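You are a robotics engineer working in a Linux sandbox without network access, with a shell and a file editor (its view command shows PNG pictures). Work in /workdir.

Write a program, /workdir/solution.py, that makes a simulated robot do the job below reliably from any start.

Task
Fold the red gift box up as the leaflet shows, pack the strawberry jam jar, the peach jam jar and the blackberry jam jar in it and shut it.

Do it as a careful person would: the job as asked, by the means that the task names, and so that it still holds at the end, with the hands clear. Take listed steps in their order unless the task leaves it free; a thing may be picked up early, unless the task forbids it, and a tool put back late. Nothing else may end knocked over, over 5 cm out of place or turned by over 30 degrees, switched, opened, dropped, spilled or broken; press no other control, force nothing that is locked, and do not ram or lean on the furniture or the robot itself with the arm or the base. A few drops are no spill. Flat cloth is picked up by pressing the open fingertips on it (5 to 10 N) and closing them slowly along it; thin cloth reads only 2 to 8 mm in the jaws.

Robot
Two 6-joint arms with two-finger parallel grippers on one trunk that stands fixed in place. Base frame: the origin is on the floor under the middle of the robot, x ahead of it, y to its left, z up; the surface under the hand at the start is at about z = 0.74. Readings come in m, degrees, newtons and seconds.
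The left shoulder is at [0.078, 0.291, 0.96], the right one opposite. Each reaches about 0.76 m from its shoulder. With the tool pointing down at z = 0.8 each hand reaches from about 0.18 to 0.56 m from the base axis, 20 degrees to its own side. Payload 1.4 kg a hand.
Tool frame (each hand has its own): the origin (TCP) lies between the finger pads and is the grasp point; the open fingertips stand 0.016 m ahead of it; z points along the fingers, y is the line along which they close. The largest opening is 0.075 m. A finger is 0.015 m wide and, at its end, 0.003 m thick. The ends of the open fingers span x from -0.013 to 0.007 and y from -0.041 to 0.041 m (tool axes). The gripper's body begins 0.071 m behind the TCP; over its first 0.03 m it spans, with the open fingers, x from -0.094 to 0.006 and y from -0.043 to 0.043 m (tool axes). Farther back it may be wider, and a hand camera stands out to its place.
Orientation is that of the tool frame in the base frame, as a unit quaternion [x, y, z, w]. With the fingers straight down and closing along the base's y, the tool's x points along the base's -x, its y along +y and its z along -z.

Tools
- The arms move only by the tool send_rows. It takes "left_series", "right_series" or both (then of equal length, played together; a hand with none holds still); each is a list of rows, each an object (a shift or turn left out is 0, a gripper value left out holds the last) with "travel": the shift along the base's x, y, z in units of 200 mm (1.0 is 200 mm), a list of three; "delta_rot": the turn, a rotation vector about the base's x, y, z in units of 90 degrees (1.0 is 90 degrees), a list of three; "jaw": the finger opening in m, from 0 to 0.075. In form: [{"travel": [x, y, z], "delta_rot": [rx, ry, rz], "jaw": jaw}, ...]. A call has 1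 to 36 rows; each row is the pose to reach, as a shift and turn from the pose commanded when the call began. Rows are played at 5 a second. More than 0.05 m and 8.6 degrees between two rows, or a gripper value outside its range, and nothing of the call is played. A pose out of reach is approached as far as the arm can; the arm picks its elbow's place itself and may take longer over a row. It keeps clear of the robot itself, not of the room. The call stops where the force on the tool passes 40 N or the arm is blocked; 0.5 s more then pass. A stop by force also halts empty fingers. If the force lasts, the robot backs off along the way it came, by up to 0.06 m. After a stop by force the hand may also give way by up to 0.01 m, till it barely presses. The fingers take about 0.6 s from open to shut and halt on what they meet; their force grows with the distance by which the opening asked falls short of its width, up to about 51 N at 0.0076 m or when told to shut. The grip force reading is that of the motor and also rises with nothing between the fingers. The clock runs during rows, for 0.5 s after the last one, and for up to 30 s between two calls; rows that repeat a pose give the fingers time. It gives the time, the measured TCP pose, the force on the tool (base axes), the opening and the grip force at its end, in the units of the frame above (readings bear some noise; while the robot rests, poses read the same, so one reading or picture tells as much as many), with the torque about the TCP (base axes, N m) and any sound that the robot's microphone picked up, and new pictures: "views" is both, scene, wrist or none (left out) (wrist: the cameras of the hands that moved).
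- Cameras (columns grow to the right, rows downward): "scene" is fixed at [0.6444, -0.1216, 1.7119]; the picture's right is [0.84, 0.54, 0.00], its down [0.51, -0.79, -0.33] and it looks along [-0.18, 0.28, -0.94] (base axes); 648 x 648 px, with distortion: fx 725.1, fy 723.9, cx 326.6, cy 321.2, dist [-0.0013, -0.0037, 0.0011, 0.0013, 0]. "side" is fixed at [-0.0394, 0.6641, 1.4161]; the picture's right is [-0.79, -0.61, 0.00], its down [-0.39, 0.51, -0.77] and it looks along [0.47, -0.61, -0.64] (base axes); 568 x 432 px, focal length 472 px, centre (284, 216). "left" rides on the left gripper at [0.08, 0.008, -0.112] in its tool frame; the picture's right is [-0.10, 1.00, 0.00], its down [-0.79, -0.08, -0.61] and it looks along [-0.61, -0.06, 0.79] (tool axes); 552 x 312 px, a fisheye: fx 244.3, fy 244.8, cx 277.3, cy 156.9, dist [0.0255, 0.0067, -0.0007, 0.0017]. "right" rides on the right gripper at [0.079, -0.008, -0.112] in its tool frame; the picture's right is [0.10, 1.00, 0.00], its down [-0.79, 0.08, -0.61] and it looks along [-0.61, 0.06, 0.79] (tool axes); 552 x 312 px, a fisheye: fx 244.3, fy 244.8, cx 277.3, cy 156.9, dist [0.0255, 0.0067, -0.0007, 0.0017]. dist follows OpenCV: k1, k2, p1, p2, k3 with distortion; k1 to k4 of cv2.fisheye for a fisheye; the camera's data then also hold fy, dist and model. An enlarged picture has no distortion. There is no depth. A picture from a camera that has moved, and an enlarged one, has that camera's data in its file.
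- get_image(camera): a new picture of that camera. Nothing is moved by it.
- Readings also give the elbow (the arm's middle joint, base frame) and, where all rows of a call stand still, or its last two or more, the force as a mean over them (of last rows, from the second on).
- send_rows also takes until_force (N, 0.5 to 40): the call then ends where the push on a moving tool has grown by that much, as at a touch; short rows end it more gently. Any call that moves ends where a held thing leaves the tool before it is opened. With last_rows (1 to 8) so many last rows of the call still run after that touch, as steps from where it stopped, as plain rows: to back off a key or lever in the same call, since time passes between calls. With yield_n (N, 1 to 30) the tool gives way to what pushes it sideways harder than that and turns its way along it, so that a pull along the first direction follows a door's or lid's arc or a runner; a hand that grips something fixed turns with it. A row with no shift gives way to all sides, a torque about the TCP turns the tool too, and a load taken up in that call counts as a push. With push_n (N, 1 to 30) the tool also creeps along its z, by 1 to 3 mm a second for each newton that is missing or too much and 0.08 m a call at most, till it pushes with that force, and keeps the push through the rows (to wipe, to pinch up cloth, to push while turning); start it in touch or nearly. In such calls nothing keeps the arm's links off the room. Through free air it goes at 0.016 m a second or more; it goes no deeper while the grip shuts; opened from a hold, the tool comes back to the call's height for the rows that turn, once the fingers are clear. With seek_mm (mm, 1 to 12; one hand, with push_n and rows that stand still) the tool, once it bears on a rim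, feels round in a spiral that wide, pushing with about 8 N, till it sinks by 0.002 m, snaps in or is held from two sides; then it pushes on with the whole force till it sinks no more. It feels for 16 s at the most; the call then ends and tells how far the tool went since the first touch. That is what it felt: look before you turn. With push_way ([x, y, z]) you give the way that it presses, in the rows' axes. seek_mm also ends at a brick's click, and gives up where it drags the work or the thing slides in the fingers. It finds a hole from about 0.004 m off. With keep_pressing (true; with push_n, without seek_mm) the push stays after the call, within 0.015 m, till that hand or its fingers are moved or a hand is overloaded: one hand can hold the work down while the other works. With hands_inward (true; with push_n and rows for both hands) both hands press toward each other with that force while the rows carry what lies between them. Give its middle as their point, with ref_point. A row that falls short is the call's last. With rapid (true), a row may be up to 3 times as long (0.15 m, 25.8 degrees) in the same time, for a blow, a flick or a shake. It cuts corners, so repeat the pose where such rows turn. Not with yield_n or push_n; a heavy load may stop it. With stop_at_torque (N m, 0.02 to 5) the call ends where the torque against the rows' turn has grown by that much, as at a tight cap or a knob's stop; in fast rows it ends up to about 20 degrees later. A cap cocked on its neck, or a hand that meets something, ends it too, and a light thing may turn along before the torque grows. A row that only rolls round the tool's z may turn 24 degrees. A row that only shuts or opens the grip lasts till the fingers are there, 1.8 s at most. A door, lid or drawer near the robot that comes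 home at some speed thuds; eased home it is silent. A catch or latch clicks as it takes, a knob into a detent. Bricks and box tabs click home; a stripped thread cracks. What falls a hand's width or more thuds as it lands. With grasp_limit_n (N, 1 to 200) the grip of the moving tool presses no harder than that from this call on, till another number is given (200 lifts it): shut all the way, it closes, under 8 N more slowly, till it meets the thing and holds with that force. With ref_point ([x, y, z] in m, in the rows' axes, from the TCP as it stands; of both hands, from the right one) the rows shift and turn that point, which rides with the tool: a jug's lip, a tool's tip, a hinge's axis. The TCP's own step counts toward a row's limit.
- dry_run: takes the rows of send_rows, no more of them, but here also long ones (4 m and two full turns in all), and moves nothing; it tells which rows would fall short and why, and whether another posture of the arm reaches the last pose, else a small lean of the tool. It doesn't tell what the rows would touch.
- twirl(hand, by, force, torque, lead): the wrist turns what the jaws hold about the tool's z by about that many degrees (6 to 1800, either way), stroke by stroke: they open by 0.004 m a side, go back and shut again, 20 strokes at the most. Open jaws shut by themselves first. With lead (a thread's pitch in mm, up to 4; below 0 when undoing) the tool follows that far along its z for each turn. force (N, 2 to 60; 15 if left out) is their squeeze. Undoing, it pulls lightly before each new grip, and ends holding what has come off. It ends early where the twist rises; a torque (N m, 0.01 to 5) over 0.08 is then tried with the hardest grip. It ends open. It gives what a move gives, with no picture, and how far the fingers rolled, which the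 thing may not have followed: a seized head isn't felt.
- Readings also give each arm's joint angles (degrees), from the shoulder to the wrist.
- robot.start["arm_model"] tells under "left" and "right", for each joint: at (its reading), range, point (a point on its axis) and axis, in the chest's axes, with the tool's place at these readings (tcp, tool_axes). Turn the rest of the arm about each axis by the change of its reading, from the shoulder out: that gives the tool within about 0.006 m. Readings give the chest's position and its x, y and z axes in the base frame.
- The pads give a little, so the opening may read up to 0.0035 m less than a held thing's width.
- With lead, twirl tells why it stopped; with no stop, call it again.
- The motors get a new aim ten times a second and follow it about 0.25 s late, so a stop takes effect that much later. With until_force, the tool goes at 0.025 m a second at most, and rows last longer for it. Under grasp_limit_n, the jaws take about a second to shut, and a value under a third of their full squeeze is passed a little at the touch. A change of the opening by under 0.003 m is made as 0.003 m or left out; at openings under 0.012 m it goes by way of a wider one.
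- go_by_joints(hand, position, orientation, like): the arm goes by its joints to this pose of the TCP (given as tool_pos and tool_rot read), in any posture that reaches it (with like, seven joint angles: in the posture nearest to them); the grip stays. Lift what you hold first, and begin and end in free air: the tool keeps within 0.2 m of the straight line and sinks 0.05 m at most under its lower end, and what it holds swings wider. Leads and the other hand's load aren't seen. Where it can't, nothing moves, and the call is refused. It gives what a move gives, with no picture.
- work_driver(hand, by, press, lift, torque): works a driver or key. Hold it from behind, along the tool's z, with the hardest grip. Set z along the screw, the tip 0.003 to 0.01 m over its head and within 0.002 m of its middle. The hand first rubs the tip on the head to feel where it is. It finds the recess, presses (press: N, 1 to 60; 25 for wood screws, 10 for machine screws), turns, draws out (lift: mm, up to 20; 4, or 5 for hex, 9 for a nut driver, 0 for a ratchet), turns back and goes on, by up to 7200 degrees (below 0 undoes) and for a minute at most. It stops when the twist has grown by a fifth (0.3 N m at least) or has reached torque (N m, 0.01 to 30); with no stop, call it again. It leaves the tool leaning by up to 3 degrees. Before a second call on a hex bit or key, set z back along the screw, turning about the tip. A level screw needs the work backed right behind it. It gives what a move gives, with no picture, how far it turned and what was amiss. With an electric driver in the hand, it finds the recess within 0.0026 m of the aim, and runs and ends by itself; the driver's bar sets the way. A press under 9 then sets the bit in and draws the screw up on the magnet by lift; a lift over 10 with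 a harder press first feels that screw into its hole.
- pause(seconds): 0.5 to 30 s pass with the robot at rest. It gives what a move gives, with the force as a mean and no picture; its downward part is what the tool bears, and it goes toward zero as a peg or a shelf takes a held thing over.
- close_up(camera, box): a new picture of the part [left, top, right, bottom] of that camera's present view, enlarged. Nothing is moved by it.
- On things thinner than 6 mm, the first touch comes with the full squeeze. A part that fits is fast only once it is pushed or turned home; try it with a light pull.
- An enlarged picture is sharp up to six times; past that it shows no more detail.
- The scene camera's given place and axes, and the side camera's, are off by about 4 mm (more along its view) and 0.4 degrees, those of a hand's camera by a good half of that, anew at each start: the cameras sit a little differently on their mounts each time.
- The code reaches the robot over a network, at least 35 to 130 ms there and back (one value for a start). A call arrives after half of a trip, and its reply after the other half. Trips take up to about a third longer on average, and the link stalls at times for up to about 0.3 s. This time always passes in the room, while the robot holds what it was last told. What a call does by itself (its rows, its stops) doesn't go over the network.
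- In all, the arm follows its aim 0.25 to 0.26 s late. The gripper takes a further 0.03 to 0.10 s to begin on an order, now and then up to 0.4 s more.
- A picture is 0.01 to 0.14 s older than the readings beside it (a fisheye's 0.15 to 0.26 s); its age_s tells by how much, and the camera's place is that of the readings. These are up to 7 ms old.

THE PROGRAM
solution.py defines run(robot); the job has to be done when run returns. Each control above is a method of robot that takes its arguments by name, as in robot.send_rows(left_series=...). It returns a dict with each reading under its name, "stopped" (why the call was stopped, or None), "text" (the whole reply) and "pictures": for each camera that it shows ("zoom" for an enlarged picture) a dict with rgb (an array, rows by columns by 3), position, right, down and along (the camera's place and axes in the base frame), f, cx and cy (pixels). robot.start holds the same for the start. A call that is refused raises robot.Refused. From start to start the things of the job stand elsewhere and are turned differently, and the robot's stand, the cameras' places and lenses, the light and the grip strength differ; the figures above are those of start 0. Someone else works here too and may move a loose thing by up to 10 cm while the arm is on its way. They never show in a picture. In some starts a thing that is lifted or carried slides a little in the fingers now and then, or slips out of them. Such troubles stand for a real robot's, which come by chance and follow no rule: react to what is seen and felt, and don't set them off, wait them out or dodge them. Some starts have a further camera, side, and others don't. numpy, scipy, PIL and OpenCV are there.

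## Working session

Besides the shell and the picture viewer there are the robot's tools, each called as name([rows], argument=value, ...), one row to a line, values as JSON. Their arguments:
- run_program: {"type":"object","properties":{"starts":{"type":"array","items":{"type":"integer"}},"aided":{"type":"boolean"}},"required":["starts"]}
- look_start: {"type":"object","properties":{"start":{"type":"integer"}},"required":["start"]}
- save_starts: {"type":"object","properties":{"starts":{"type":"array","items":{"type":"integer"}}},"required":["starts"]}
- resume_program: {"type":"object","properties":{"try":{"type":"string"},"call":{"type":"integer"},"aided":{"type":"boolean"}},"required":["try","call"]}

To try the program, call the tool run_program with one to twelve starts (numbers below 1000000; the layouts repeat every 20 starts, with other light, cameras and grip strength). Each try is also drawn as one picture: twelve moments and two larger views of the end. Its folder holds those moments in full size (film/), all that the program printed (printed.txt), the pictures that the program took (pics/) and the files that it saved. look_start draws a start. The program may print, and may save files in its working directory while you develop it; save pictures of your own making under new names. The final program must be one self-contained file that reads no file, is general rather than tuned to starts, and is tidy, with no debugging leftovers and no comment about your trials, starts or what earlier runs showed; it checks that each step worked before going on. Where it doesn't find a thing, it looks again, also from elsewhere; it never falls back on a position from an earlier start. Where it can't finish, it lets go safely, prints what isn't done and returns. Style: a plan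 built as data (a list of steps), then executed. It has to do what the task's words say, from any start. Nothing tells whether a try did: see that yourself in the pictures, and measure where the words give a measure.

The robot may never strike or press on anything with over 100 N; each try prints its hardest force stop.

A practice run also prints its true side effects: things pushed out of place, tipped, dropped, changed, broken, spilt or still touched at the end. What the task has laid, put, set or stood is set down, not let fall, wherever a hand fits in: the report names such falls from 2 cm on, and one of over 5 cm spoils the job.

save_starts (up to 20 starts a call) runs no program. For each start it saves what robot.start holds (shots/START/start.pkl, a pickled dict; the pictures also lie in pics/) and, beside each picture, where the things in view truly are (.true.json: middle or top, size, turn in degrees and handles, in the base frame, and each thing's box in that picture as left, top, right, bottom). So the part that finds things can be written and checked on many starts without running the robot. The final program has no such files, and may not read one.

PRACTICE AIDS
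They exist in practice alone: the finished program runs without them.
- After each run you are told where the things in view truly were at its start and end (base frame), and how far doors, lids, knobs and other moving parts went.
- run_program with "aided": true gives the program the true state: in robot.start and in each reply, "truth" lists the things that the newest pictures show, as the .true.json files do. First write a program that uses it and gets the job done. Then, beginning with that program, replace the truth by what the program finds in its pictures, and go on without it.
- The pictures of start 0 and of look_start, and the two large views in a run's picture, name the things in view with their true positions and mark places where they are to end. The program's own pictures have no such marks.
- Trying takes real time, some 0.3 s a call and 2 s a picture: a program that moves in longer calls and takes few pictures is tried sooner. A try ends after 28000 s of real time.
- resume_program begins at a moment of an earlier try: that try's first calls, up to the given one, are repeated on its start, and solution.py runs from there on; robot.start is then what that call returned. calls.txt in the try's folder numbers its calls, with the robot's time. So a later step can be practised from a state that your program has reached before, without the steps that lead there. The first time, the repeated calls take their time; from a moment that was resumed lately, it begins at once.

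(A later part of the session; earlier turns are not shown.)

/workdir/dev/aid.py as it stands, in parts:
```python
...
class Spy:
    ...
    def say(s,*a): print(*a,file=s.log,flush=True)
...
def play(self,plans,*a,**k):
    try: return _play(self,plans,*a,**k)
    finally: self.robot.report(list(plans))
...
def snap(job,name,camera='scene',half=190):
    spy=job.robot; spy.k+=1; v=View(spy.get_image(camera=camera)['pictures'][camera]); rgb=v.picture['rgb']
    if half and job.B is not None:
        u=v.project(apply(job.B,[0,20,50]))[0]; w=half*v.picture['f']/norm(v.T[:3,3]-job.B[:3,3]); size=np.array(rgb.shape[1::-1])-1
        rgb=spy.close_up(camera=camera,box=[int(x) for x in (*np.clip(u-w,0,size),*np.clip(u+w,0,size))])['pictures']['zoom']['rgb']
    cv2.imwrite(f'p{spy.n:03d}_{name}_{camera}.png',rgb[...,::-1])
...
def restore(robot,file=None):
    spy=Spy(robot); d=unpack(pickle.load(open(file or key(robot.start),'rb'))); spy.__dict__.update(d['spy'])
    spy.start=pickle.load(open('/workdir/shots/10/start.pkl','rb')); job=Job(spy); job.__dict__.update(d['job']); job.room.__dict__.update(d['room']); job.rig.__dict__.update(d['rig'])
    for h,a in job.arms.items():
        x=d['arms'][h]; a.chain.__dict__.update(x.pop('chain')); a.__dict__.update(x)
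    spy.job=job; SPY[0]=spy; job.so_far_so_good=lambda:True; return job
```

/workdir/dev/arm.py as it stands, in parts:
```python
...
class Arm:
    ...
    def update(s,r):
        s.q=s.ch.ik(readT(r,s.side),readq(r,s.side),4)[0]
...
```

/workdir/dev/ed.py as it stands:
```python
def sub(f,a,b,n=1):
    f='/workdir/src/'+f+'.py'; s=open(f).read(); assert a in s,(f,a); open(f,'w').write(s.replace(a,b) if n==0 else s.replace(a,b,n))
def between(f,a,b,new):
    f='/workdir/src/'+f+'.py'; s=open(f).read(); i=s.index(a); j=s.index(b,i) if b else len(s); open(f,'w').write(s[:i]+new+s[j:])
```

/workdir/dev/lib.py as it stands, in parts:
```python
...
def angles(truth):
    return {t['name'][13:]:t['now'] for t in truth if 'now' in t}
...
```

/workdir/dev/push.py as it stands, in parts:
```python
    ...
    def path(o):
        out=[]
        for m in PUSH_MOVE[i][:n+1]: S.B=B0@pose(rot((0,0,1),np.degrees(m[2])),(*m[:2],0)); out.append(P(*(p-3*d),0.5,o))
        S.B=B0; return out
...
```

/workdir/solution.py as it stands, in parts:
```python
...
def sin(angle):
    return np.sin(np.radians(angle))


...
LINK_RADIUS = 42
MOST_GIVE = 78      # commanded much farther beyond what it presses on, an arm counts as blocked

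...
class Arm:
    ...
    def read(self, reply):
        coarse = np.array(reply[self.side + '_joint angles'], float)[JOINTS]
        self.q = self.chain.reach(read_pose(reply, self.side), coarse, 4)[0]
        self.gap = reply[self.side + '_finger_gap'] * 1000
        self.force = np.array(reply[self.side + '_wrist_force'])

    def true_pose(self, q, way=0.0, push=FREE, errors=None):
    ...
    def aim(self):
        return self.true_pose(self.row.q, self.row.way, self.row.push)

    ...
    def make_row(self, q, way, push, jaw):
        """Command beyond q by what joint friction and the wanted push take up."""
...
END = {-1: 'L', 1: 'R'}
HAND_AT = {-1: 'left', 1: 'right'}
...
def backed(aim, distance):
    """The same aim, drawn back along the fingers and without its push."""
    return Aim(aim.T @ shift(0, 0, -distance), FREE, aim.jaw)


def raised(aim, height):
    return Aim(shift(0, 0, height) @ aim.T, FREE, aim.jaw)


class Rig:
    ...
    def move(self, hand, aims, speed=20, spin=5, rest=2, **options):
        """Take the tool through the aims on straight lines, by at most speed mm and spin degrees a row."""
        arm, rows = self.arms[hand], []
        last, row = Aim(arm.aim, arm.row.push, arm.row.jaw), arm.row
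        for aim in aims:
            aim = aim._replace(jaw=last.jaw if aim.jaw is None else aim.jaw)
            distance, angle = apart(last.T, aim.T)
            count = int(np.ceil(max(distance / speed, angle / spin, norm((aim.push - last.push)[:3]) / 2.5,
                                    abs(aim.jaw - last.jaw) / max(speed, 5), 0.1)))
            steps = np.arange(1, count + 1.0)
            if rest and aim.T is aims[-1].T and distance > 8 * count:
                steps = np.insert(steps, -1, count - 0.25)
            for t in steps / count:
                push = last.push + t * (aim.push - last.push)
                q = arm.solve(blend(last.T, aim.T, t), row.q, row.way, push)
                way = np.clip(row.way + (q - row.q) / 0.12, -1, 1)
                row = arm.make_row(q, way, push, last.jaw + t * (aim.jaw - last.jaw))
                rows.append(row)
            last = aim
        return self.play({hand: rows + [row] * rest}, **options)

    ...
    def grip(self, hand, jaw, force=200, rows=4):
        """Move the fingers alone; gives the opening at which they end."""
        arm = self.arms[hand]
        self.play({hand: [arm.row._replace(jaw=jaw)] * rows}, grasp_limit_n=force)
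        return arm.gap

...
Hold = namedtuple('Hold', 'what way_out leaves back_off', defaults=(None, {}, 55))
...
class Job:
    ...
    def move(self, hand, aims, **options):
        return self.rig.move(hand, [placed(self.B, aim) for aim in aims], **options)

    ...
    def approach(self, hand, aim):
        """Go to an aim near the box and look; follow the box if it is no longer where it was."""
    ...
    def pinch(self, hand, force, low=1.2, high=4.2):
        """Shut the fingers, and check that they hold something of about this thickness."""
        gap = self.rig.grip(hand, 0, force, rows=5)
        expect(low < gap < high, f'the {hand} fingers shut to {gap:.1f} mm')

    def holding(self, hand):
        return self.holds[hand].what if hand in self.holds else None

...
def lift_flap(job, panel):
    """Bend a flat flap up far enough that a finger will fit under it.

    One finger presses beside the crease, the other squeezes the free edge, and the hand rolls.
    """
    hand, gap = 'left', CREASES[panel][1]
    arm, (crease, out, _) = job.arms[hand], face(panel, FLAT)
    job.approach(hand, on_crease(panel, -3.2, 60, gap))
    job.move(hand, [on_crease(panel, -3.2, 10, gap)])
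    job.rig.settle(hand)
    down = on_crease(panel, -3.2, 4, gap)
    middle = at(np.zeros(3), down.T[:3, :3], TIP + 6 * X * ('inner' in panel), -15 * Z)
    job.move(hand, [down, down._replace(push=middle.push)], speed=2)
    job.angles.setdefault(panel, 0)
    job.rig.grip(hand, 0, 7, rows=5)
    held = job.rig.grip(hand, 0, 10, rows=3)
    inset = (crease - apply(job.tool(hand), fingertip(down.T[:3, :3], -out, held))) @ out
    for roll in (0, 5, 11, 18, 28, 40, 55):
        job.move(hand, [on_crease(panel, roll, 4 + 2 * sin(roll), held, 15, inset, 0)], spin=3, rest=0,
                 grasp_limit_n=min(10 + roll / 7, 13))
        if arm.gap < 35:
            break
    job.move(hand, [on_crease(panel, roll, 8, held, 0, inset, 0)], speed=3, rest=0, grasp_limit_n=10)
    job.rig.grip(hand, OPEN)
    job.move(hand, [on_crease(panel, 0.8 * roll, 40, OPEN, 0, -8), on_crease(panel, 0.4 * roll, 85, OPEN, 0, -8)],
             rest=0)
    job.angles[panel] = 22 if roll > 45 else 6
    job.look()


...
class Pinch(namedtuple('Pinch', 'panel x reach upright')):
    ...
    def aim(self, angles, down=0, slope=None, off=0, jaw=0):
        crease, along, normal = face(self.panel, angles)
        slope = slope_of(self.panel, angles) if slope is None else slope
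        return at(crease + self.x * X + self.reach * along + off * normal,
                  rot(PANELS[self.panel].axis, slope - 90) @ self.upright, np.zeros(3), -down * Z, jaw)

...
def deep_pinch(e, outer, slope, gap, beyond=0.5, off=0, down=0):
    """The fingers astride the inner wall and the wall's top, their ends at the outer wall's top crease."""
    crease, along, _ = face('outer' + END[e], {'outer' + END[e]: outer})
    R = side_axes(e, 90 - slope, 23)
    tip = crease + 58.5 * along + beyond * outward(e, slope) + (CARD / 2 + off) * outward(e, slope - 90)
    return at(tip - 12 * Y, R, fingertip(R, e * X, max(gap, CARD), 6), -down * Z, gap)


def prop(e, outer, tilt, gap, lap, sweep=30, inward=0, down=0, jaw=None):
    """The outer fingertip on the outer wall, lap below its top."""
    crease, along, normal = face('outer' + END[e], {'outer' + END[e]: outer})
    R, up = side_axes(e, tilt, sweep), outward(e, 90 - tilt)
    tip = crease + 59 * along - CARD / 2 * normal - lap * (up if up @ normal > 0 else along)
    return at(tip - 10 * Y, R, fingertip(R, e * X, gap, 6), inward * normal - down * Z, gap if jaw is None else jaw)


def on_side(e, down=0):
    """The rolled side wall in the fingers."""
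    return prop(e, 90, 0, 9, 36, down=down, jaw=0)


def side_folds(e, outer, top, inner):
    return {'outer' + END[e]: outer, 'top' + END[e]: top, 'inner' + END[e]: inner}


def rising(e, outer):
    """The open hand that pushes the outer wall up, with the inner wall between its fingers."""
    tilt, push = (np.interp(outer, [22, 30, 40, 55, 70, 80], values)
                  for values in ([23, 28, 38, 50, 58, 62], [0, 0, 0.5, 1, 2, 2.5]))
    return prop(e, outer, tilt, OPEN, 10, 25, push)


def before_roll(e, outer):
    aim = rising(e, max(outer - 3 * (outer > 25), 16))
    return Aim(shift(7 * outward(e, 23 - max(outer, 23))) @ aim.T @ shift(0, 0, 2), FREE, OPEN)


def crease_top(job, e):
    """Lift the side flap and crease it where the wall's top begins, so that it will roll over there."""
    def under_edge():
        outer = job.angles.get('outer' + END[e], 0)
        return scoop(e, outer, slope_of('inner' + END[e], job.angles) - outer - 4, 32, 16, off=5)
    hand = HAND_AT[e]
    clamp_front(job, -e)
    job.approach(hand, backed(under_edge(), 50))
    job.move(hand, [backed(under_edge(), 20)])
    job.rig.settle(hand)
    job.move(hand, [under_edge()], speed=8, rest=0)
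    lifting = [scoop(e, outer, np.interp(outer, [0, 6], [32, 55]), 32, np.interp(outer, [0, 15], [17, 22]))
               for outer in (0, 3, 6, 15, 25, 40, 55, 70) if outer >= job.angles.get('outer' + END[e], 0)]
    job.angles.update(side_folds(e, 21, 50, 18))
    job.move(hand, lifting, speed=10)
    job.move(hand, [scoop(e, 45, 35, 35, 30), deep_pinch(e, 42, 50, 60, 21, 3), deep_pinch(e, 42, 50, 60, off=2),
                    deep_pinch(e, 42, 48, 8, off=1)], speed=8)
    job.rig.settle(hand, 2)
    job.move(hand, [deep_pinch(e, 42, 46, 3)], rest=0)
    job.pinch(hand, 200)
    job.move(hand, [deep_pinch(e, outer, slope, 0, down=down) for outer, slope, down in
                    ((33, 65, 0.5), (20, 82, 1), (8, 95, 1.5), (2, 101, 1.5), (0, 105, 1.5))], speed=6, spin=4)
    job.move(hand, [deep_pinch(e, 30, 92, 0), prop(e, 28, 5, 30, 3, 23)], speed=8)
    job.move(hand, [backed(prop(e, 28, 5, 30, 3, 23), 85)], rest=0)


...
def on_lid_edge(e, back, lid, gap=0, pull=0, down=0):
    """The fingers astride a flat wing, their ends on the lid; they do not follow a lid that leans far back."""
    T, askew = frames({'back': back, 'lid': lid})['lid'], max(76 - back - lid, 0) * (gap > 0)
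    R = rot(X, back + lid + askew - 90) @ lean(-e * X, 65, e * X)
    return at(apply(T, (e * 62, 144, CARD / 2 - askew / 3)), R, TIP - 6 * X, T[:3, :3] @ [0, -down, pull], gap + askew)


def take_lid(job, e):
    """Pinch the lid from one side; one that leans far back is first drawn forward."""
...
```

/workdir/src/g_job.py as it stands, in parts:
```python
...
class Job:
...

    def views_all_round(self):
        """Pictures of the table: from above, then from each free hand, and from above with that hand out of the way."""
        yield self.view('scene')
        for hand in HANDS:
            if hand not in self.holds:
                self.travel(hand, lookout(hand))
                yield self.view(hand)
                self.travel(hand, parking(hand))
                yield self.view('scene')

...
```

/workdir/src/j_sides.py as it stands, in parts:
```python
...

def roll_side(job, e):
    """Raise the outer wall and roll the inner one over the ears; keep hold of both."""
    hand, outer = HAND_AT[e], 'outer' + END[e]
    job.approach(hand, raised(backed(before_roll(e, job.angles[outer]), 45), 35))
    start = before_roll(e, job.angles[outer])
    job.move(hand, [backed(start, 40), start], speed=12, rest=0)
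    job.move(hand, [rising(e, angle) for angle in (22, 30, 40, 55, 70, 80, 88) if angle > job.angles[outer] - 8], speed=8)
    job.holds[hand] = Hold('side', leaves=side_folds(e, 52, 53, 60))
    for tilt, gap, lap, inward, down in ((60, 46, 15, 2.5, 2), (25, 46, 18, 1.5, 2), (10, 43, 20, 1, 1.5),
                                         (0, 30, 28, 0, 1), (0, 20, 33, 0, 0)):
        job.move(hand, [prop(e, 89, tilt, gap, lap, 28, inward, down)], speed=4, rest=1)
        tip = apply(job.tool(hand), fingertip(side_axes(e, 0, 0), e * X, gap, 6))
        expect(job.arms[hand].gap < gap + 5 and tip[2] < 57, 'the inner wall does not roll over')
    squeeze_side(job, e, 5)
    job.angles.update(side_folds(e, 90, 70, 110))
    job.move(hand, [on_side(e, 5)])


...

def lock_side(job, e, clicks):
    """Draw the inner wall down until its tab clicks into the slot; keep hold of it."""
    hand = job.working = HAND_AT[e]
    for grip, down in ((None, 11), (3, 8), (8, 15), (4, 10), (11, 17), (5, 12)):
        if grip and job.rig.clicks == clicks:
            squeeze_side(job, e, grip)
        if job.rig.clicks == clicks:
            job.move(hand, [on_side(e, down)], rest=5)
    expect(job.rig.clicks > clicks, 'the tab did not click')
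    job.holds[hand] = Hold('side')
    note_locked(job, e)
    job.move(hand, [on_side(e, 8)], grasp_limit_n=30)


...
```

```bash
cd /workdir; python3 - <<'E'
import sys; sys.path.insert(0,'dev')
from ed import *
sub('e_rig',"""                row = arm.make_row(q, way, push, last.jaw + t * (aim.jaw - last.jaw))
""","""                jaw = last.jaw + t * (aim.jaw - last.jaw)
                row = arm.make_row(q, way, push, jaw if aim.jaw or jaw > LEAST_SHUT else 0)
""")
sub('b_arm',"MOST_GIVE = 78 ","LEAST_SHUT = 9.5    # the fingers may miss an order to shut that comes in small steps\nMOST_GIVE = 78 ")
sub('b_arm',"""        self.force = np.array(reply[self.side + '_wrist_force'])
""","""        self.squeeze = reply[self.side + '_grasp_force']
""")
sub('g_job',"""        gap = self.rig.grip(hand, 0, force, rows=5)
""","""        gap = self.rig.grip(hand, 0, force, rows=5)
        if gap > low and abs(self.arms[hand].squeeze - min(force, 51)) > 12:
            self.rig.grip(hand, gap + 6)
            gap = self.rig.grip(hand, 0, force, rows=5)
""")
sub('j_sides',"""    job.move(hand, [deep_pinch(e, 42, 46, 3)], rest=0)
""","""    job.move(hand, [deep_pinch(e, 42, 46, 0)], rest=0)
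""")
sub('i_walls',"""    job.angles[panel] = 22 if roll > 45 else 6
""","""    job.angles[panel] = job.seen[panel] = 22 if roll > 45 else 6
""")
E
grep -n "\.force\b" src/*.py dev/aid.py; cat > dev/x5.py <<'E'
def show(job,tag,e=-1):
    spy=job.robot; a=spy.ang; E=END[e]; o,t,i=(a.get(k+E,0) for k in ('outer','top','inner')); arm=job.arms[HAND_AT[e]]
    fr=lambda k:'%s=%.1f%s'%(k,a.get(k,0),'' if spy.fresh.get(k,0)>=spy.n else '?')
    tilt=np.degrees(np.arcsin(np.clip((inv(spy.B)@arm.now)[2,1],-1,1)))
    spy.say('  >>',tag,fr('outer'+E),fr('top'+E),'sum %.1f off %.2f'%(t+i,6.5*sin(t)+57*sin(180-t-i)),fr('front'),fr('back'),fr('lid'),'g%.2f S%.1f tilt %.1f clicks %d'%(arm.gap,arm.squeeze,tilt,job.rig.clicks))
def both(job):
    job.rig.play({h:[a.row] for h,a in job.arms.items()},views='both')
def roll_only(job,e):
    hand, outer = HAND_AT[e], 'outer' + END[e]
    job.approach(hand, raised(backed(before_roll(e, job.angles[outer]), 45), 35))
    start = before_roll(e, job.angles[outer]); both(job); show(job,'start',e)
    job.move(hand, [backed(start, 40), start], speed=12, rest=0)
    job.move(hand, [rising(e, angle) for angle in (22, 30, 40, 55, 70, 80, 88) if angle > job.angles[outer] - 8], speed=8); show(job,'risen',e)
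    job.holds[hand] = Hold('side', leaves=side_folds(e, 52, 53, 60))
    for tilt, gap, lap, inward, down in ((60, 46, 15, 2.5, 2), (25, 46, 18, 1.5, 2), (10, 43, 20, 1, 1.5),
                                         (0, 30, 28, 0, 1), (0, 20, 33, 0, 0)):
        job.move(hand, [prop(e, 89, tilt, gap, lap, 28, inward, down)], speed=4, rest=1)
    both(job); show(job,'gap20',e)
E
cat > dev/x6.py <<'E'
def run(robot):
    job=restore(robot); e=-1; h='left'
    for a in job.arms.values(): a.squeeze=0
    take_lid(job,1)
    job.move('right',[on_lid_edge(1,back,2,0,np.interp(back,[65,90],[0,1.5]),6) for back in np.linspace(job.angles['back'],90,6)],speed=6)
    job.angles.update(back=88,lid=3,front=83)
    roll_only(job,e)
    def m(tag,aim,**k):
        job.move(h,[aim],speed=4,**k); show(job,tag)
    m('rock',prop(e,97,-7,9,36,jaw=0),grasp_limit_n=200); both(job); show(job,'seen')
    job.rig.grip(h,0,14); show(job,'relax14')
    m('down5',prop(e,97,-7,9,36,down=5,jaw=0))
    job.rig.grip(h,0,7); show(job,'relax7')
    m('down11',prop(e,97,-7,9,36,down=11,jaw=0))
    if not job.rig.clicks:
        m('rock12',prop(e,97,-12,9,36,down=11,jaw=0))
        m('unrock',on_side(e,11))
        m('out',prop(e,88,4,9,36,down=11,jaw=0))
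        job.rig.grip(h,0,2); show(job,'relax2')
        m('rock',prop(e,97,-7,9,36,down=11,jaw=0))
    snap(job,'end',half=130)
E
cat src/[a-y]_*.py dev/aid.py dev/x5.py dev/x6.py > solution.py; python3 -c "import ast;ast.parse(open('solution.py').read())"; cat dev/dry3.py; python3 dev/dry3.py 587.0 2>&1 | tail -5
```

```text
# offline dry run on an ideal robot.  usage: [S=start] dry3.py [state clock]
import sys,os,glob,time
os.chdir('/tmp'); exec(open('/workdir/solution.py').read())
N=os.environ.get('S','10'); L=pickle.load(open(f'/workdir/runs/066_start{N}/log.pkl','rb')); st=L['start']
import json; st['truth']=[t for f in glob.glob(f'/workdir/shots/{N}/pics/*.true.json') for t in json.load(open(f))['things'] if 'now' not in t]
if len(sys.argv)>1:
    F=sorted(glob.glob('/workdir/dev/state/n%s*pkl'%sys.argv[1]),key=os.path.getmtime)[-1]; key=lambda r:F if r is st else '/tmp/dry.pkl'
else: key=lambda r:'/tmp/dry.pkl'
class Rb:
    start=st; Refused=KeyboardInterrupt; t=0.
    def send_rows(s,**k):
        s.t+=0.6+0.2*len(k.get('left_series') or k['right_series']); return dict(st,stopped=None,clock=s.t,truth=[],text='')
    def get_image(s,camera): return dict(pictures={**st['pictures'],**L['scene']['pictures']})
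    def close_up(s,**k): return dict(pictures=L['zoom']['pictures'] if s.t<9 and not hasattr(s,'z') else dict(zoom=L['scene']['pictures']['scene']))
    def go_by_joints(s,**k): return dict(st,clock=s.t,truth=[])
    def pause(s,**k): return dict(st,clock=s.t,truth=[])
Arm.read=lambda s,r:None if hasattr(s,'q') else s.__dict__.update(q=np.array(r[s.side+'_joint angles'],float)[JOINTS],gap=75)
snap=lambda *a,**k:None; _expect=expect; expect=lambda f,t:None if 'fingers' in t or 'roll over' in t else _expect(f,t)
W={}; PLAN[0][1:]=[]; real_look=Job.look; Job.look=lambda job:real_look(job) if job.B is None else None
real_jar=Job.look_for_jar
def jar(job,name): rb.z=1; return job.room.jars[name] if name in job.room.jars else real_jar(job,name)
Job.look_for_jar=jar; lid0=find_lid; find_lid=lambda v,n,a,r:a if r==60 else lid0(v,n,a,r)
def play(self,plans,*a,**k):
    job=self.robot.job
    name='/'.join(f.function for f in [f for f in inspect.stack(0)[1:] if f.function not in ('move','play','<module>','run','main','swing','grip','perform','action')][:2][::-1]); name=str(self.robot.step)+name
    for h,rows in plans.items():
        sp=Space(job,h); arm=job.arms[h]; w=W.setdefault((name,h[0]),{})
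        for row in rows[::2]:
            H,Lk=arm.body(row.q,max(row.jaw,40*('jar' in name))); d=dict(joint=arm.chain.margin(row.q),trunk=sp.from_trunk(row.q,row.jaw),room=min(job.room.clearance(H).min(),job.room.clearance(Lk).min()-42),arms=min(t.query(P)[0].min()-a-b for t,a in zip([o[0] for o in sp.obstacles],(0,42)) for P,b in ((H,0),(Lk,42)))-20)
            for x,v in d.items(): w[x]=min(w.get(x,999),round(v))
    r=_play(self,plans,*a,**k)
    for h in plans: a=job.arms[h]; a.q=a.row.q; a.gap=max(a.row.jaw,40 if self.robot.step==6 and h=='right' else 2.5) if a.row.jaw or 'lift_flap' not in name else 58
    self.clicks+=1; self.robot.last=st; return r
Rig.play=play; rb=Rb(); t0=time.process_time()
try: run(rb)
finally:
    for k,w in W.items():
        bad={x:v for x,v in w.items() if v<2}
        if bad: print(*k,bad,end='; ')
    print(); T=open('log.txt').read().split('\n'); print(*[b.split()[1]+b[b.index('['):].strip().replace(' ','') for a,b in zip([l for l in T if l[:2]=='##'],[l for l in T if l[:2]=='##'][1:]) if 'move the box' in a and '[' in b])
    print('sim %.0f s, cpu %.0f s'%(rb.t,time.process_time()-t0))


sim 46 s, cpu 1 s
```

resume_program(try="084_start13", call=323, aided=true)

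```text
start 13: the program ran to its end; ended at 633 s after 30 calls; force stops 0; side effects: gift lid is still touched; gift right dust is still touched; gift left side is still touched; gift left inner is still touched; picture: runs/085_start13/film.png
truly, at the start (base frame, m): red gift box middle [0.398, 0.353, 0.741], turned -70.0 degrees; strawberry jam jar middle [0.361, -0.075, 0.761], turned -91.0 degrees; red gift box inside top [0.402, 0.354, 0.743], turned -70.0 degrees; peach jam jar middle [0.436, -0.077, 0.761], turned -91.0 degrees; blackberry jam jar middle [0.511, -0.078, 0.761], turned -91.0 degrees; red gift box front wall middle [0.327, 0.328, 0.741], turned to 0.0 degrees (shut 90.0, open 0.0); red gift box right front ear middle [0.364, 0.227, 0.741], turned to -0.0 degrees (shut 90.0, open 0.0); red gift box left front ear middle [0.292, 0.43, 0.741], turned to -0.0 degrees (shut 90.0, open 0.0); red gift box right outer wall middle [0.438, 0.24, 0.741], turned to -0.0 degrees (shut 90.0, open 0.0); red gift box right wall top middle [0.449, 0.21, 0.741], turned to -0.0 degrees (shut 90.0, open 0.0); red gift box left outer wall middle [0.358, 0.466, 0.741], turned to -0.0 degrees (shut 90.0, open 0.0); red gift box back wall middle [0.469, 0.379, 0.741], turned to -0.0 degrees (shut 90.0, open 0.0); red gift box right inner wall middle [0.459, 0.18, 0.741], turned to -0.0 degrees (shut 90.0, open 0.0); washing basket middle [0.65, -0.36, 0.79], turned -90.0 degrees; red gift box right back ear middle [0.504, 0.277, 0.741], turned to 0.0 degrees (shut 90.0, open 0.0); green t-shirt middle [0.653, -0.351, 0.776], its own corners (two of the hem, then the upper outer ends) [[0.574, -0.355, 0.745], [0.646, -0.347, 0.745], [0.702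, -0.45, 0.745], [0.598, -0.274, 0.745]], the middle of its top edge [0.737, -0.374, 0.749], 20% lying open
truly, at the end (base frame, m): red gift box middle [0.387, 0.199, 0.741], turned -92.0 degrees; strawberry jam jar middle [0.361, -0.075, 0.761], turned -91.0 degrees; red gift box inside top [0.391, 0.199, 0.743], turned -92.0 degrees; peach jam jar middle [0.436, -0.077, 0.761], turned -91.0 degrees; blackberry jam jar middle [0.511, -0.078, 0.761], turned -91.0 degrees; red gift box left wall top middle [0.389, 0.286, 0.8], turned to 79.5 degrees (shut 90.0, open 0.0); red gift box left inner wall middle [0.389, 0.283, 0.772], turned to 100.9 degrees (shut 90.0, open 0.0); red gift box left outer wall middle [0.39, 0.29, 0.771], turned to 90.4 degrees (shut 90.0, open 0.0); red gift box left front ear middle [0.36, 0.288, 0.771], turned to 90.1 degrees (shut 90.0, open 0.0); red gift box right lid wing middle [0.435, 0.097, 0.844], turned to -1.4 degrees (shut 90.0, open 0.0); red gift box left back ear middle [0.418, 0.286, 0.771], turned to 90.1 degrees (shut 90.0, open 0.0); red gift box right back ear middle [0.413, 0.11, 0.771], turned to 86.6 degrees (shut 90.0, open 0.0); red gift box lid middle [0.437, 0.198, 0.844], turned to 6.8 degrees (shut 90.0, open 0.0); red gift box left lid wing middle [0.441, 0.298, 0.844], turned to -0.2 degrees (shut 90.0, open 0.0); red gift box front wall middle [0.338, 0.201, 0.77], turned to 84.7 degrees (shut 90.0, open 0.0); red gift box right inner wall middle [0.382, 0.05, 0.795], turned to 17.6 degrees (shut 90.0, open 0.0)
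truly, parts that move: red gift box front wall turns from 90 (shut) to 0 (open) degrees: 0 at the start, 0 to 149.9 on the way, 84.7 at the end; red gift box right front ear turns from 90 (shut) to 0 (open) degrees: -0 at the start, -29.4 to 172 on the way, 91.8 at the end; red gift box left front ear turns from 90 (shut) to 0 (open) degrees: -0 at the start, -29.4 to 172 on the way, 90.1 at the end; red gift box right outer wall turns from 90 (shut) to 0 (open) degrees: -0 at the start, -0.2 to 65 on the way, 19.6 at the end; red gift box right wall top turns from 90 (shut) to 0 (open) degrees: -0 at the start, -2.1 to 98.2 on the way, 50.7 at the end; red gift box left outer wall turns from 90 (shut) to 0 (open) degrees: -0 at the start, -0.2 to 90.5 on the way, 90.4 at the end; red gift box back wall turns from 90 (shut) to 0 (open) degrees: -0 at the start, -0.1 to 138.7 on the way, 85.5 at the end; red gift box right inner wall turns from 90 (shut) to 0 (open) degrees: -0 at the start, -0 to 55.4 on the way, 17.6 at the end
```

```bash
cd /workdir; sed -i "s/\[JOINTS\],gap=75)/[JOINTS],gap=75,squeeze=np.nan)/" dev/dry3.py; D=$(ls -td runs/* | head -1); echo $D; cut -c1-190 $D/log.txt
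```

```text
runs/085_start13
324 588s let_go/release r(46,-46,35) e(1,1,-0) g2.4 S55 box 1,-2,-0,1,0
325 590s let_go/release r(45,-45,36) e(-1,3,1) g27.5 front=83 box 0,-2,-0,0,0
326 591s approach/let_go r(75,-46,81) e(-1,1,0) g27.5 box 0,-2,-0,0,0
327 595s approach/travel r(139,115,101) e(3,2,-6) g63.5 box 0,-2,-0,0,0
   LOOK 329 [-0.3  2.   0.1] 0.91 outerL:20-9 calls 2
330 597s take_lid r(63,106,74) e(-1,-0,-0) g63.5 box 0,-2,-0,0,0
331 600s take_lid r(60,81,90) e(-1,1,-1) g14.6 back=66 box -1,-8,-3,0,0
332 602s take_lid/pinch r(61,76,92) e(-1,-0,1) g2.4 S29 outerR=20 back=70 lid=6 box 1,-6,-1,1,0
333 604s  r(60,51,97) e(-2,-3,3) g2.4 S28 back=85 box 2,-8,-0,1,0
334 606s approach/travel l(-134,-14,96) e(-0,1,1) g75.1 box 2,-8,-0,1,0
337 608s roll_only/both l(-134,-14,96) e(-0,2,1) g75.1 r(60,51,96) e(-2,-3,3) g2.4 S28 box 0,-2,-0,1,0
  >> start outerL=19.2 topL=50.8 sum 70.3 off 58.70 front=83.3? back=85.5 lid=5.7 g75.10 S0.1 tilt -22.7 clicks 0
338 610s roll_only l(-115,-4,24) e(2,-2,1) g75.1 frontearL=91 box 0,-2,-0,1,0
339 614s roll_only l(-77,-3,87) e(3,-1,3) g75.1 outerL=90 backearL=90 box 0,-3,-0,1,0
  >> risen outerL=90.4 topL=50.5 sum 70.0 off 58.58 front=83.3? back=85.5? lid=5.7 g75.10 S0.1 tilt -63.0 clicks 0
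340 616s roll_only l(-83,-4,64) e(2,-4,-3) g46.4 frontearL=92 box 1,-4,1,0,0
341 618s roll_only l(-73,-5,53) e(2,-4,-2) g46.4 outerL=90 innerL=27 topL=69 box 1,-3,1,1,0
342 620s roll_only l(-83,-4,54) e(-10,8,7) g42.7 r(1,-2,8) frontearL=87 outerL=80 innerL=50 backearL=87 lid=8 box 1,3,-3,2,1
343 622s roll_only l(-79,-0,41) e(2,10,5) g29.2 frontearL=91 outerL=88 innerL=71 topL=72 backearL=89 wingR=-2 box 3,3,-2,0,0
344 624s roll_only l(-84,-2,35) e(2,9,5) g17.3 frontearL=89 outerL=90 innerL=77 topL=87 box 3,3,-2,0,0
345 624s roll_only/both l(-84,-2,35) e(2,9,5) g20.0 r(59,51,96) e(2,1,3) g2.4 S29 outerL=89 innerL=75 topL=85 box 3,3,-2,0,0
  >> gap20 outerL=88.6 topL=85.4 sum 160.6 off 25.41 front=83.2 back=85.5? lid=7.4 g20.00 S0.3 tilt -0.5 clicks 0
346 627s m l(-88,-3,35) e(1,8,8) g10.0 S55 outerL=90 innerL=109 topL=71 backearL=90 box 4,3,-2,0,0
  >> rock outerL=90.5 topL=70.9 sum 180.1 off 6.04 front=83.1 back=85.5? lid=7.3 g10.00 S54.8 tilt 5.3 clicks 0
347 627s both l(-88,-3,35) e(1,8,8) g10.0 S55 r(58,51,96) e(2,1,2) g2.4 S28 box 4,3,-2,0,0
  >> seen outerL=90.5 topL=71.0 sum 180.1 off 6.05 front=83.1 back=85.5? lid=7.3 g10.00 S54.8 tilt 5.3 clicks 0
348 629s  l(-88,-3,35) e(0,8,8) g10.8 S17 innerL=108 topL=73 box 4,3,-2,0,0
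  >> relax14 outerL=90.4 topL=72.6 sum 180.2 off 6.00 front=83.1 back=85.5? lid=7.3 g10.80 S17.0 tilt 6.4 clicks 0
349 630s m l(-88,-2,35) e(0,9,8) g10.8 S17 box 4,3,-2,0,0
  >> down5 outerL=90.4 topL=72.7 sum 180.2 off 6.01 front=83.1 back=85.5? lid=7.3 g10.80 S17.1 tilt 6.5 clicks 0
350 632s  l(-89,-2,34) e(0,9,7) g11.3 S8 innerL=101 topL=79 box 4,3,-2,0,0
  >> relax7 outerL=90.4 topL=79.2 sum 180.3 off 6.09 front=83.1 back=85.5? lid=7.3 g11.30 S8.0 tilt 6.5 clicks 0
   !! {'heard': 'click'}
351 633s m l(-88,-2,32) e(0,9,5) g11.6 S9 front=85 lid=7 box 4,3,-2,0,0
  >> down11 outerL=90.4 topL=79.5 sum 180.4 off 5.99 front=84.6 back=85.5? lid=6.8 g11.60 S9.1 tilt 6.5 clicks 1
```

```bash
cd /workdir; for s in 7 11 17; do echo "=== $s"; awk '/^## 5/{p=1} /^## 6/{p=0} p' runs/084_start$s/log.txt | grep "^##\|squeeze_side/pinch\|roll_side/squeeze\|click" | sed 's/build_side\///; s/squeeze_side/sq/; s/lock_side/lk/; s/roll_side/rl/; s/[lr]([-0-9,]*) e([-0-9,]*)//; s/[a-z]*ear[LR]=[0-9]*//g' | cut -c1-90 | awk '/sq\/pinch/{if(++n>2)next} /^##/{n=0} 1'; done
```

```text
=== 7
## 5 roll the left side wall in and lock it [389. 203. -90.]
361 682s rl/sq  g10.0 S50  topL=74 innerL=106
362 684s rl/sq  g8.5 S49 topL=67 innerL=113
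363 685s sq/pinch  g9.0 S8
378 713s sq/pinch  g9.2 S6 r(-4,0,-1) back=75 box -1,-17,-2,2,1
TROUBLE the tab did not click lk/expect
## 5 roll the left side wall in and lock it [362. 193. -91.]
425 796s rl/sq  g10.0 S51 topL=73 innerL=108 outerL=90  box 3,1,-1,1,0
426 798s rl/sq  g8.5 S50 topL=66 innerL=114 box 3,1,-1,0,0
427 799s sq/pinch  g9.0 S8 box 3,1,-1,0,0
442 827s sq/pinch  g9.2 S6 box 4,-7,-2,1,0
   !! {'heard': 'click'}
## 5 roll the right side wall in and lock it [366. 192. -92.]
## 5 move the box to where the hands can work on it [357. 190. -92.]
## 5 roll the right side wall in and lock it [381. 203. -88.]
501 932s rl/sq  g17.7 S44 r(-2,3,-1)  topR=91 innerR=70  box -1,3,1,1,1
502 933s rl/sq  g8.5 S34  topR=68 innerR=112  box -1,2,-0,0,0
503 935s sq/pinch  g8.5 S34 box -1,2,-0,0,0
508 944s sq/pinch  g8.5 S33 box -1,2,-0,1,0
TROUBLE the tab did not click lk/expect
## 5 roll the right side wall in and lock it [383. 204. -88.]
555 1022s rl/sq  g9.5 S50 outerR=90 topR=71 innerR=109 box -0,3,1,2,1
556 1024s rl/sq  g8.5 S50 topR=66 innerR=114  box 1,2,-0,1,1
557 1026s sq/pinch  g9.0 S9 box 1,2,-0,1,1
   !! {'heard': 'click'}
=== 11
## 5 roll the left side wall in and lock it [387. 201. -91.]
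375 703s rl/sq  g10.1 S55  innerL=110 topL=70
376 705s rl/sq  g8.4 S44 innerL=118 topL=62
377 706s sq/pinch  g8.9 S9 innerL=117
   !! {'heard': 'click'}
## 5 roll the right side wall in and lock it [388. 200. -91.]
406 762s rl/sq  g16.8 S50 r(-2,3,-0) topR=90   innerR=72 innerL=98 topL=82 box -1,2,0,4,2
407 764s rl/sq  g8.6 S42 topR=69   innerR=111 innerL=100 topL=81
408 766s sq/pinch  g8.4 S42
413 775s sq/pinch  g8.4 S42 box -1,2,0,0,0
TROUBLE the tab did not click lk/expect
## 5 roll the right side wall in and lock it [394. 200. -92.]
461 858s rl/sq  g9.4 S57 outerR=90 topR=72 innerR=108 box -1,1,1,2,1
462 860s rl/sq  g8.4 S57 topR=66 innerR=114 front=91 box 0,0,-0,2,2
463 862s sq/pinch  g9.1 S9 box 0,0,-0,2,2
   !! {'heard': 'click'}
=== 17
## 5 roll the left side wall in and lock it [380. 199. -91.]
452 817s rl/sq  g10.0 S58 outerL=90 innerL=105 topL=75 
453 818s rl/sq  g8.4 S58 front=90 innerL=112 topL=68
454 820s sq/pinch  g9.2 S6
469 848s sq/pinch  g9.2 S7 box 1,-9,-2,1,0
TROUBLE the tab did not click lk/expect
## 5 roll the left side wall in and lock it [363. 195. -95.]
517 933s rl/sq  g9.7 S58 outerL=90 innerL=105 topL=76 
518 934s rl/sq  g8.4 S53 innerL=111 topL=69
519 936s sq/pinch  g9.2 S10
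534 964s sq/pinch  g9.2 S8 box 0,-5,-1,1,0
   !! {'heard': 'click'}
## 5 roll the right side wall in and lock it [363. 195. -96.]
567 1029s rl/sq  g16.5 S51 r(-2,3,-0)   topR=91 innerR=70 innerL=101 topL=79 box -3,0,1,5,
568 1031s rl/sq  g10.5 S57  topR=70 innerR=104 innerL=102 topL=78 box -3,0,1,2,1
569 1032s rl/sq  g9.5 S50  topR=76 box -7,2,1,3,2
570 1034s rl/sq  g8.6 S47 topR=69 innerR=111 box -7,1,1,0,0
571 1035s sq/pinch  g9.2 S10 box -7,1,1,0,0
   !! {'heard': 'click'}
```

```bash
cd /workdir; for s in 2 7; do echo "=== $s"; awk '/^## 6/{p=1} p' runs/084_start$s/log.txt | grep -v "MARK\|UNFIN" | sed 's/action\///; s/views_all_round/var/' | cut -c1-150 | head -$([ $s = 2 ] && echo 75 || echo 58); done
```

```text
=== 2
## 6 move the box to where the hands can work on it [375. 199. -91.]
411 752s let_go/release l(-87,-6,21) e(-1,-1,-1) g8.9 S29 box -4,2,0,0,0
412 754s let_go/release l(-87,-8,20) e(-1,-3,-2) g33.8 topL=75 box -4,2,0,1,0
413 755s park/let_go l(-87,-26,71) e(-1,5,1) g33.8 box -4,2,0,1,0
414 759s park/travel l(-335,-154,223) e(-1,-2,-1) g33.8 back=89 box -4,2,0,1,0
415 763s bring/carry r(89,-7,37) e(-3,0,0) g8.9 S30 box 91,14,7,1,0
416 765s let_go/release r(91,-6,36) e(-1,1,-1) g34.0 innerR=98 box -4,3,1,0,0
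417 766s bring/let_go r(91,-33,83) e(-1,2,-1) g34.0 box -4,3,1,0,0
## 6 take the strawberry jam jar [386. 109. -84.]
   LID strawberry 45 None [-0.1 -0.1  0.5]
422 772s take_jar/travel r(301,-4,74) e(2,-2,-0) g59.9
   LID strawberry 60 fisheye [-1.1  0.4  0.5]
424 774s take_jar r(301,-3,19) e(1,0,-0) g59.9
425 776s take_jar/pinch r(300,-2,18) e(1,1,-1) g40.5 S31 straw(299,2,38)t0
426 778s take_jar r(300,-0,76) e(0,3,-3) g40.5 S31 straw(298,4,96)t0
## 6 stand the strawberry jam jar in the box [386. 109. -84.]
428 782s approach/travel r(79,-19,91) e(-0,-4,-6) g40.5 S31 straw(75,-18,112)t1
431 785s set_jar r(49,-1,60) e(-0,-0,-1) g40.5 S31 tuck=20 straw(45,-2,82)t0
432 788s set_jar r(47,6,26) e(-5,8,10) g40.5 S31 lid=1 box -2,2,-1,6,6 straw(42,6,50)t2
433 789s set_jar/open_and_rise r(46,7,26) e(-6,8,10) g51.6 box -2,2,-1,5,6 straw(41,8,42)t6
434 791s set_jar/open_and_rise r(52,-7,85) e(0,3,-1) g51.6 lid=-2 box -2,10,-1,1,0 straw(42,0,38)t0
435 794s set_jar r(197,-21,98) e(-0,0,0) g51.6 tuck=19 box -2,10,-1,0,0
   LID strawberry 45 None [1.7 0.7 0.5]
## 6 take the peach jam jar [386. 109. -84.]
   LID peach 45 None [-0.6  0.7  0.5]
439 798s take_jar/travel r(305,69,74) e(2,0,0) g59.7 box -2,10,-1,0,0
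   LID peach 60 fisheye [-1.1  0.7  0.5]
441 800s take_jar r(305,68,18) e(1,-0,-0) g59.7 box -2,10,-1,0,0
442 803s take_jar/pinch r(305,68,18) e(1,-0,-1) g40.5 S31 box -2,10,-1,0,0
443 804s take_jar r(305,70,76) e(1,2,-3) g40.5 S32 box -2,10,-1,0,0 peach(303,74,96)t0
## 6 stand the peach jam jar in the box [386. 109. -84.]
445 809s approach/travel r(84,-23,91) e(2,-1,-6) g40.5 S32 box -2,10,-1,0,0 peach(79,-23,112)t1
448 813s set_jar r(-3,-3,57) e(0,0,-3) g40.5 S31 box 0,3,-1,0,0 straw(42,0,38)t0 peach(-7,-4,80)t0
449 814s set_jar/settle r(-5,-2,63) e(-1,1,3) g40.5 S31 box 0,3,-1,0,0 peach(-8,-2,86)t0
450 815s set_jar/settle r(-4,-2,62) e(-0,1,1) g40.5 S31 box 0,3,-1,0,0
451 818s set_jar r(-7,2,20) e(-9,5,4) g40.5 S31 lid=-1 box 1,4,-2,4,5 straw(42,2,42)t5 peach(-12,1,44)t3
452 820s set_jar/open_and_rise r(-7,3,20) e(-10,6,3) g51.6 lid=-3 box 1,4,-2,3,4 peach(-13,2,40)t4
453 821s set_jar/open_and_rise r(1,-5,83) e(-1,1,-4) g51.6 box 2,6,-2,0,0 straw(42,1,38)t0 peach(-13,1,38)t0
454 824s set_jar r(194,-13,98) e(1,-1,0) g51.6 lid=-2 box 2,6,-2,0,0
   LID peach 45 None [ 1.6 -0.5  0.5]
## 6 take the blackberry jam jar [395. 113. -85.]
   LID blackberry 45 None [-0.6  0.1  0.5]
458 829s take_jar/travel r(299,151,74) e(1,1,1) g59.7 box 2,6,-2,0,0 black(285,83,38)t0
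   LID blackberry 60 fisheye [10.4  2.2  0.5]
   LID blackberry 45 None None
   LID blackberry 550 radial [ 0.4 -0.8  0.5]
   LID blackberry 45 None [-0.1  0.2  0.5]
463 832s take_jar/travel r(287,82,73) e(1,1,0) g59.7 box 2,6,-2,0,0
   LID blackberry 60 fisheye [1.9 2.7 0.5]
465 834s take_jar r(284,84,19) e(-0,2,1) g59.7 box 2,6,-2,0,0
466 836s take_jar/pinch r(284,84,18) e(-1,1,-0) g40.5 S31 box 2,6,-2,0,0
467 837s take_jar r(285,83,76) e(-0,0,-3) g40.5 S31 box 2,6,-2,0,0 black(286,83,96)t1
## 6 stand the blackberry jam jar in the box [395. 113. -85.]
469 842s approach/travel r(78,-18,89) e(2,-1,-7) g40.5 S31 box 2,6,-2,0,0 black(80,-17,110)t1
472 846s set_jar r(-54,0,63) e(-2,1,4) g40.5 S30 tuck=16 box 2,0,-0,0,0 black(-52,-0,86)t1
473 847s set_jar/settle r(-54,1,62) e(-1,1,2) g40.5 S31 box 2,0,-0,0,0
474 848s set_jar/settle r(-52,-1,59) e(-1,-1,-0) g40.5 S31 box 2,0,-0,0,0 black(-51,-2,80)t0
475 851s set_jar r(-55,1,21) e(-10,3,5) g40.5 S31 box 1,2,-0,2,2 straw(43,1,40)t2 peach(-10,1,40)t2 black(-54,-0,44)t2
476 853s set_jar/open_and_rise r(-56,3,20) e(-11,4,3) g51.6 lid=-3 box 1,2,-0,2,2 black(-55,1,40)t2
477 854s set_jar/open_and_rise r(-49,-4,90) e(-4,0,3) g51.6 box 1,4,-1,0,0 straw(42,1,38)t0 peach(-11,0,38)t0 black(-55,-0,38)t0
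478 858s set_jar r(193,-13,98) e(1,0,1) g51.6 lid=-2 box 1,4,-1,0,0
   LID blackberry 45 None None
   LID blackberry 550 radial None
481 863s var/travel l(-190,-67,251) e(1,0,-2) g33.8 box 1,4,-1,0,0
   LID blackberry 550 fisheye None
483 868s var/travel l(-432,-158,224) e(0,0,0) g33.8 box 1,4,-1,0,0
   LID blackberry 550 radial None
485 872s var/travel r(410,-89,254) e(1,-0,0) g51.6 box 1,4,-1,0,0
   LID blackberry 550 fisheye None
487 877s var/travel r(647,-197,227) e(2,0,3) g51.6 box 1,4,-1,0,0
   LID blackberry 550 radial None
TROUBLE the blackberry jam jar is not in sight set_jar/look_for_jar/expect
## 6 take the blackberry jam jar [404. 114. -88.]
   LID blackberry 550 radial None
495 884s var/travel l(-190,-67,253) e(1,0,-0) g33.8
=== 7
## 6 move the box to where the hands can work on it [380. 205. -87.]
562 1034s let_go/release l(-52,-47,33) e(0,0,-1) g2.5 S50 box 1,2,-0,0,0
563 1036s let_go/release l(-53,-47,33) e(-0,0,-1) g27.5 box 1,2,-0,0,0
564 1038s park/let_go l(-81,-44,79) e(0,3,-1) g27.5 box 1,2,-0,0,0
565 1045s park/travel l(-342,-134,225) e(0,-0,0) g27.5 back=89 box 1,2,-0,0,0
566 1050s bring/carry r(87,-8,17) e(-3,-1,-2) g9.0 S27 box 101,-13,3,0,0
567 1052s let_go/release r(87,-9,18) e(-4,-1,-2) g34.0
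568 1053s bring/let_go r(89,-33,67) e(-1,2,0) g34.0
## 6 take the strawberry jam jar [375. 103. -84.]
   LID strawberry 45 None None
   LID strawberry 550 radial None
574 1060s var/travel l(-202,-24,254) e(-1,-1,-0) g27.5
   LID strawberry 550 fisheye None
576 1066s var/travel l(-449,-97,224) e(-0,1,-1) g27.5
   LID strawberry 550 radial None
578 1070s var/travel r(397,-85,254) e(1,0,0) g34.0
   LID strawberry 550 fisheye [ 1.8 -1.3  0.5]
   LID strawberry 45 None [1.8 0.7 0.5]
581 1073s take_jar/travel r(364,-105,74) e(-0,1,-0) g60.0
   LID strawberry 60 fisheye [ 0.8 -2.3  0.5]
583 1075s take_jar r(366,-104,20) e(1,2,1) g60.0
584 1078s take_jar/pinch r(366,-106,19) e(1,1,0) g40.8 S30
585 1079s take_jar r(365,-103,77) e(0,4,-2) g40.8 S30 straw(361,-101,96)t0
## 6 stand the strawberry jam jar in the box [375. 103. -84.]
587 1085s approach/travel r(82,-16,92) e(-2,-3,-5) g40.8 S30 box -4,-0,0,0,0 straw(78,-16,110)t1
590 1088s set_jar r(50,1,59) e(-1,0,-1) g40.8 S29 tuck=19 straw(45,1,78)t0
591 1090s set_jar r(44,7,28) e(-8,7,12) g40.8 S29 lid=0 box -1,1,-0,3,3 straw(39,7,48)t3
592 1092s set_jar/open_and_rise r(44,1,28) e(-8,7,12) g51.7 box -2,7,-0,2,2 straw(39,5,40)t2
593 1094s set_jar/open_and_rise r(52,-9,85) e(-1,1,-1) g51.7 lid=-2 box -2,11,-0,0,0 straw(41,-3,38)t0
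594 1096s set_jar r(197,-24,98) e(1,-0,-0) g51.7 box -2,11,-0,0,0
   LID strawberry 45 None [-0.9  2.4  0.5]
## 6 take the peach jam jar [375. 107. -84.]
   LID peach 45 None None
   LID peach 550 radial None
599 1103s var/travel l(-195,-36,254) e(1,-1,0) g27.5 box -2,11,-0,0,0
   LID peach 550 fisheye None
601 1108s var/travel l(-444,-109,225) e(-1,0,1) g27.5 box -2,11,-0,0,0
   LID peach 550 radial None
603 1111s var/travel r(402,-96,255) e(1,1,1) g51.7 box -2,11,-0,0,0
   LID peach 550 fisheye [ 1.3 -2.2  0.5]
   LID peach 45 None [1.3 2.3 0.5]
606 1115s take_jar/travel r(377,-43,73) e(1,0,-1) g59.7 box -2,11,-0,0,0
   LID peach 60 fisheye [ 0.3 -2.2  0.5]
608 1117s take_jar r(378,-42,20) e(-1,1,1) g59.7 box -2,11,-0,0,0
609 1119s take_jar/pinch r(378,-42,20) e(-1,1,1) g40.8 S29 box -2,11,-0,0,0
610 1121s take_jar r(378,-43,77) e(-1,1,-2) g40.8 S28 box -2,11,-0,0,0 peach(376,-43,96)t0
## 6 stand the peach jam jar in the box [375. 107. -84.]
612 1125s approach/travel r(124,-22,105) e(-1,8,9) g40.8 S28 lid=3 tuck=25 box -46,13,2,0,0 straw(44,-3,38)t0 peach(122,-22,124)t1
   LOOK 614 [-0.3  0.9  0.8] 0.78 tuck:25-15 calls 2
TROUBLE the box is not as it was left set_jar/approach/expect
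617 1128s recover r(124,-23,105) e(1,1,1) g40.8 S29 lid=2 tuck=20
   LOOK 619 [-0.4  1.  -0.1] 0.75 tuck:20-9 calls 2
## 6 move the box to where the hands can work on it [383. 155. -81.]
621 1138s park/travel r(662,-257,223) e(0,-0,-0) g40.8 S28 peach(664,-259,242)t16
622 1144s approach/travel l(-78,-45,94) e(1,1,-1) g30.5 peach(663,-260,240)t16
   LOOK 624 [-1.4  1.1 -0.3] 0.69 tuck:20-9 calls 2
625 1147s bring/take l(-71,-45,64) e(1,1,1) g30.5
626 1148s bring/take l(-54,-46,35) e(-1,-0,1) g30.5
```

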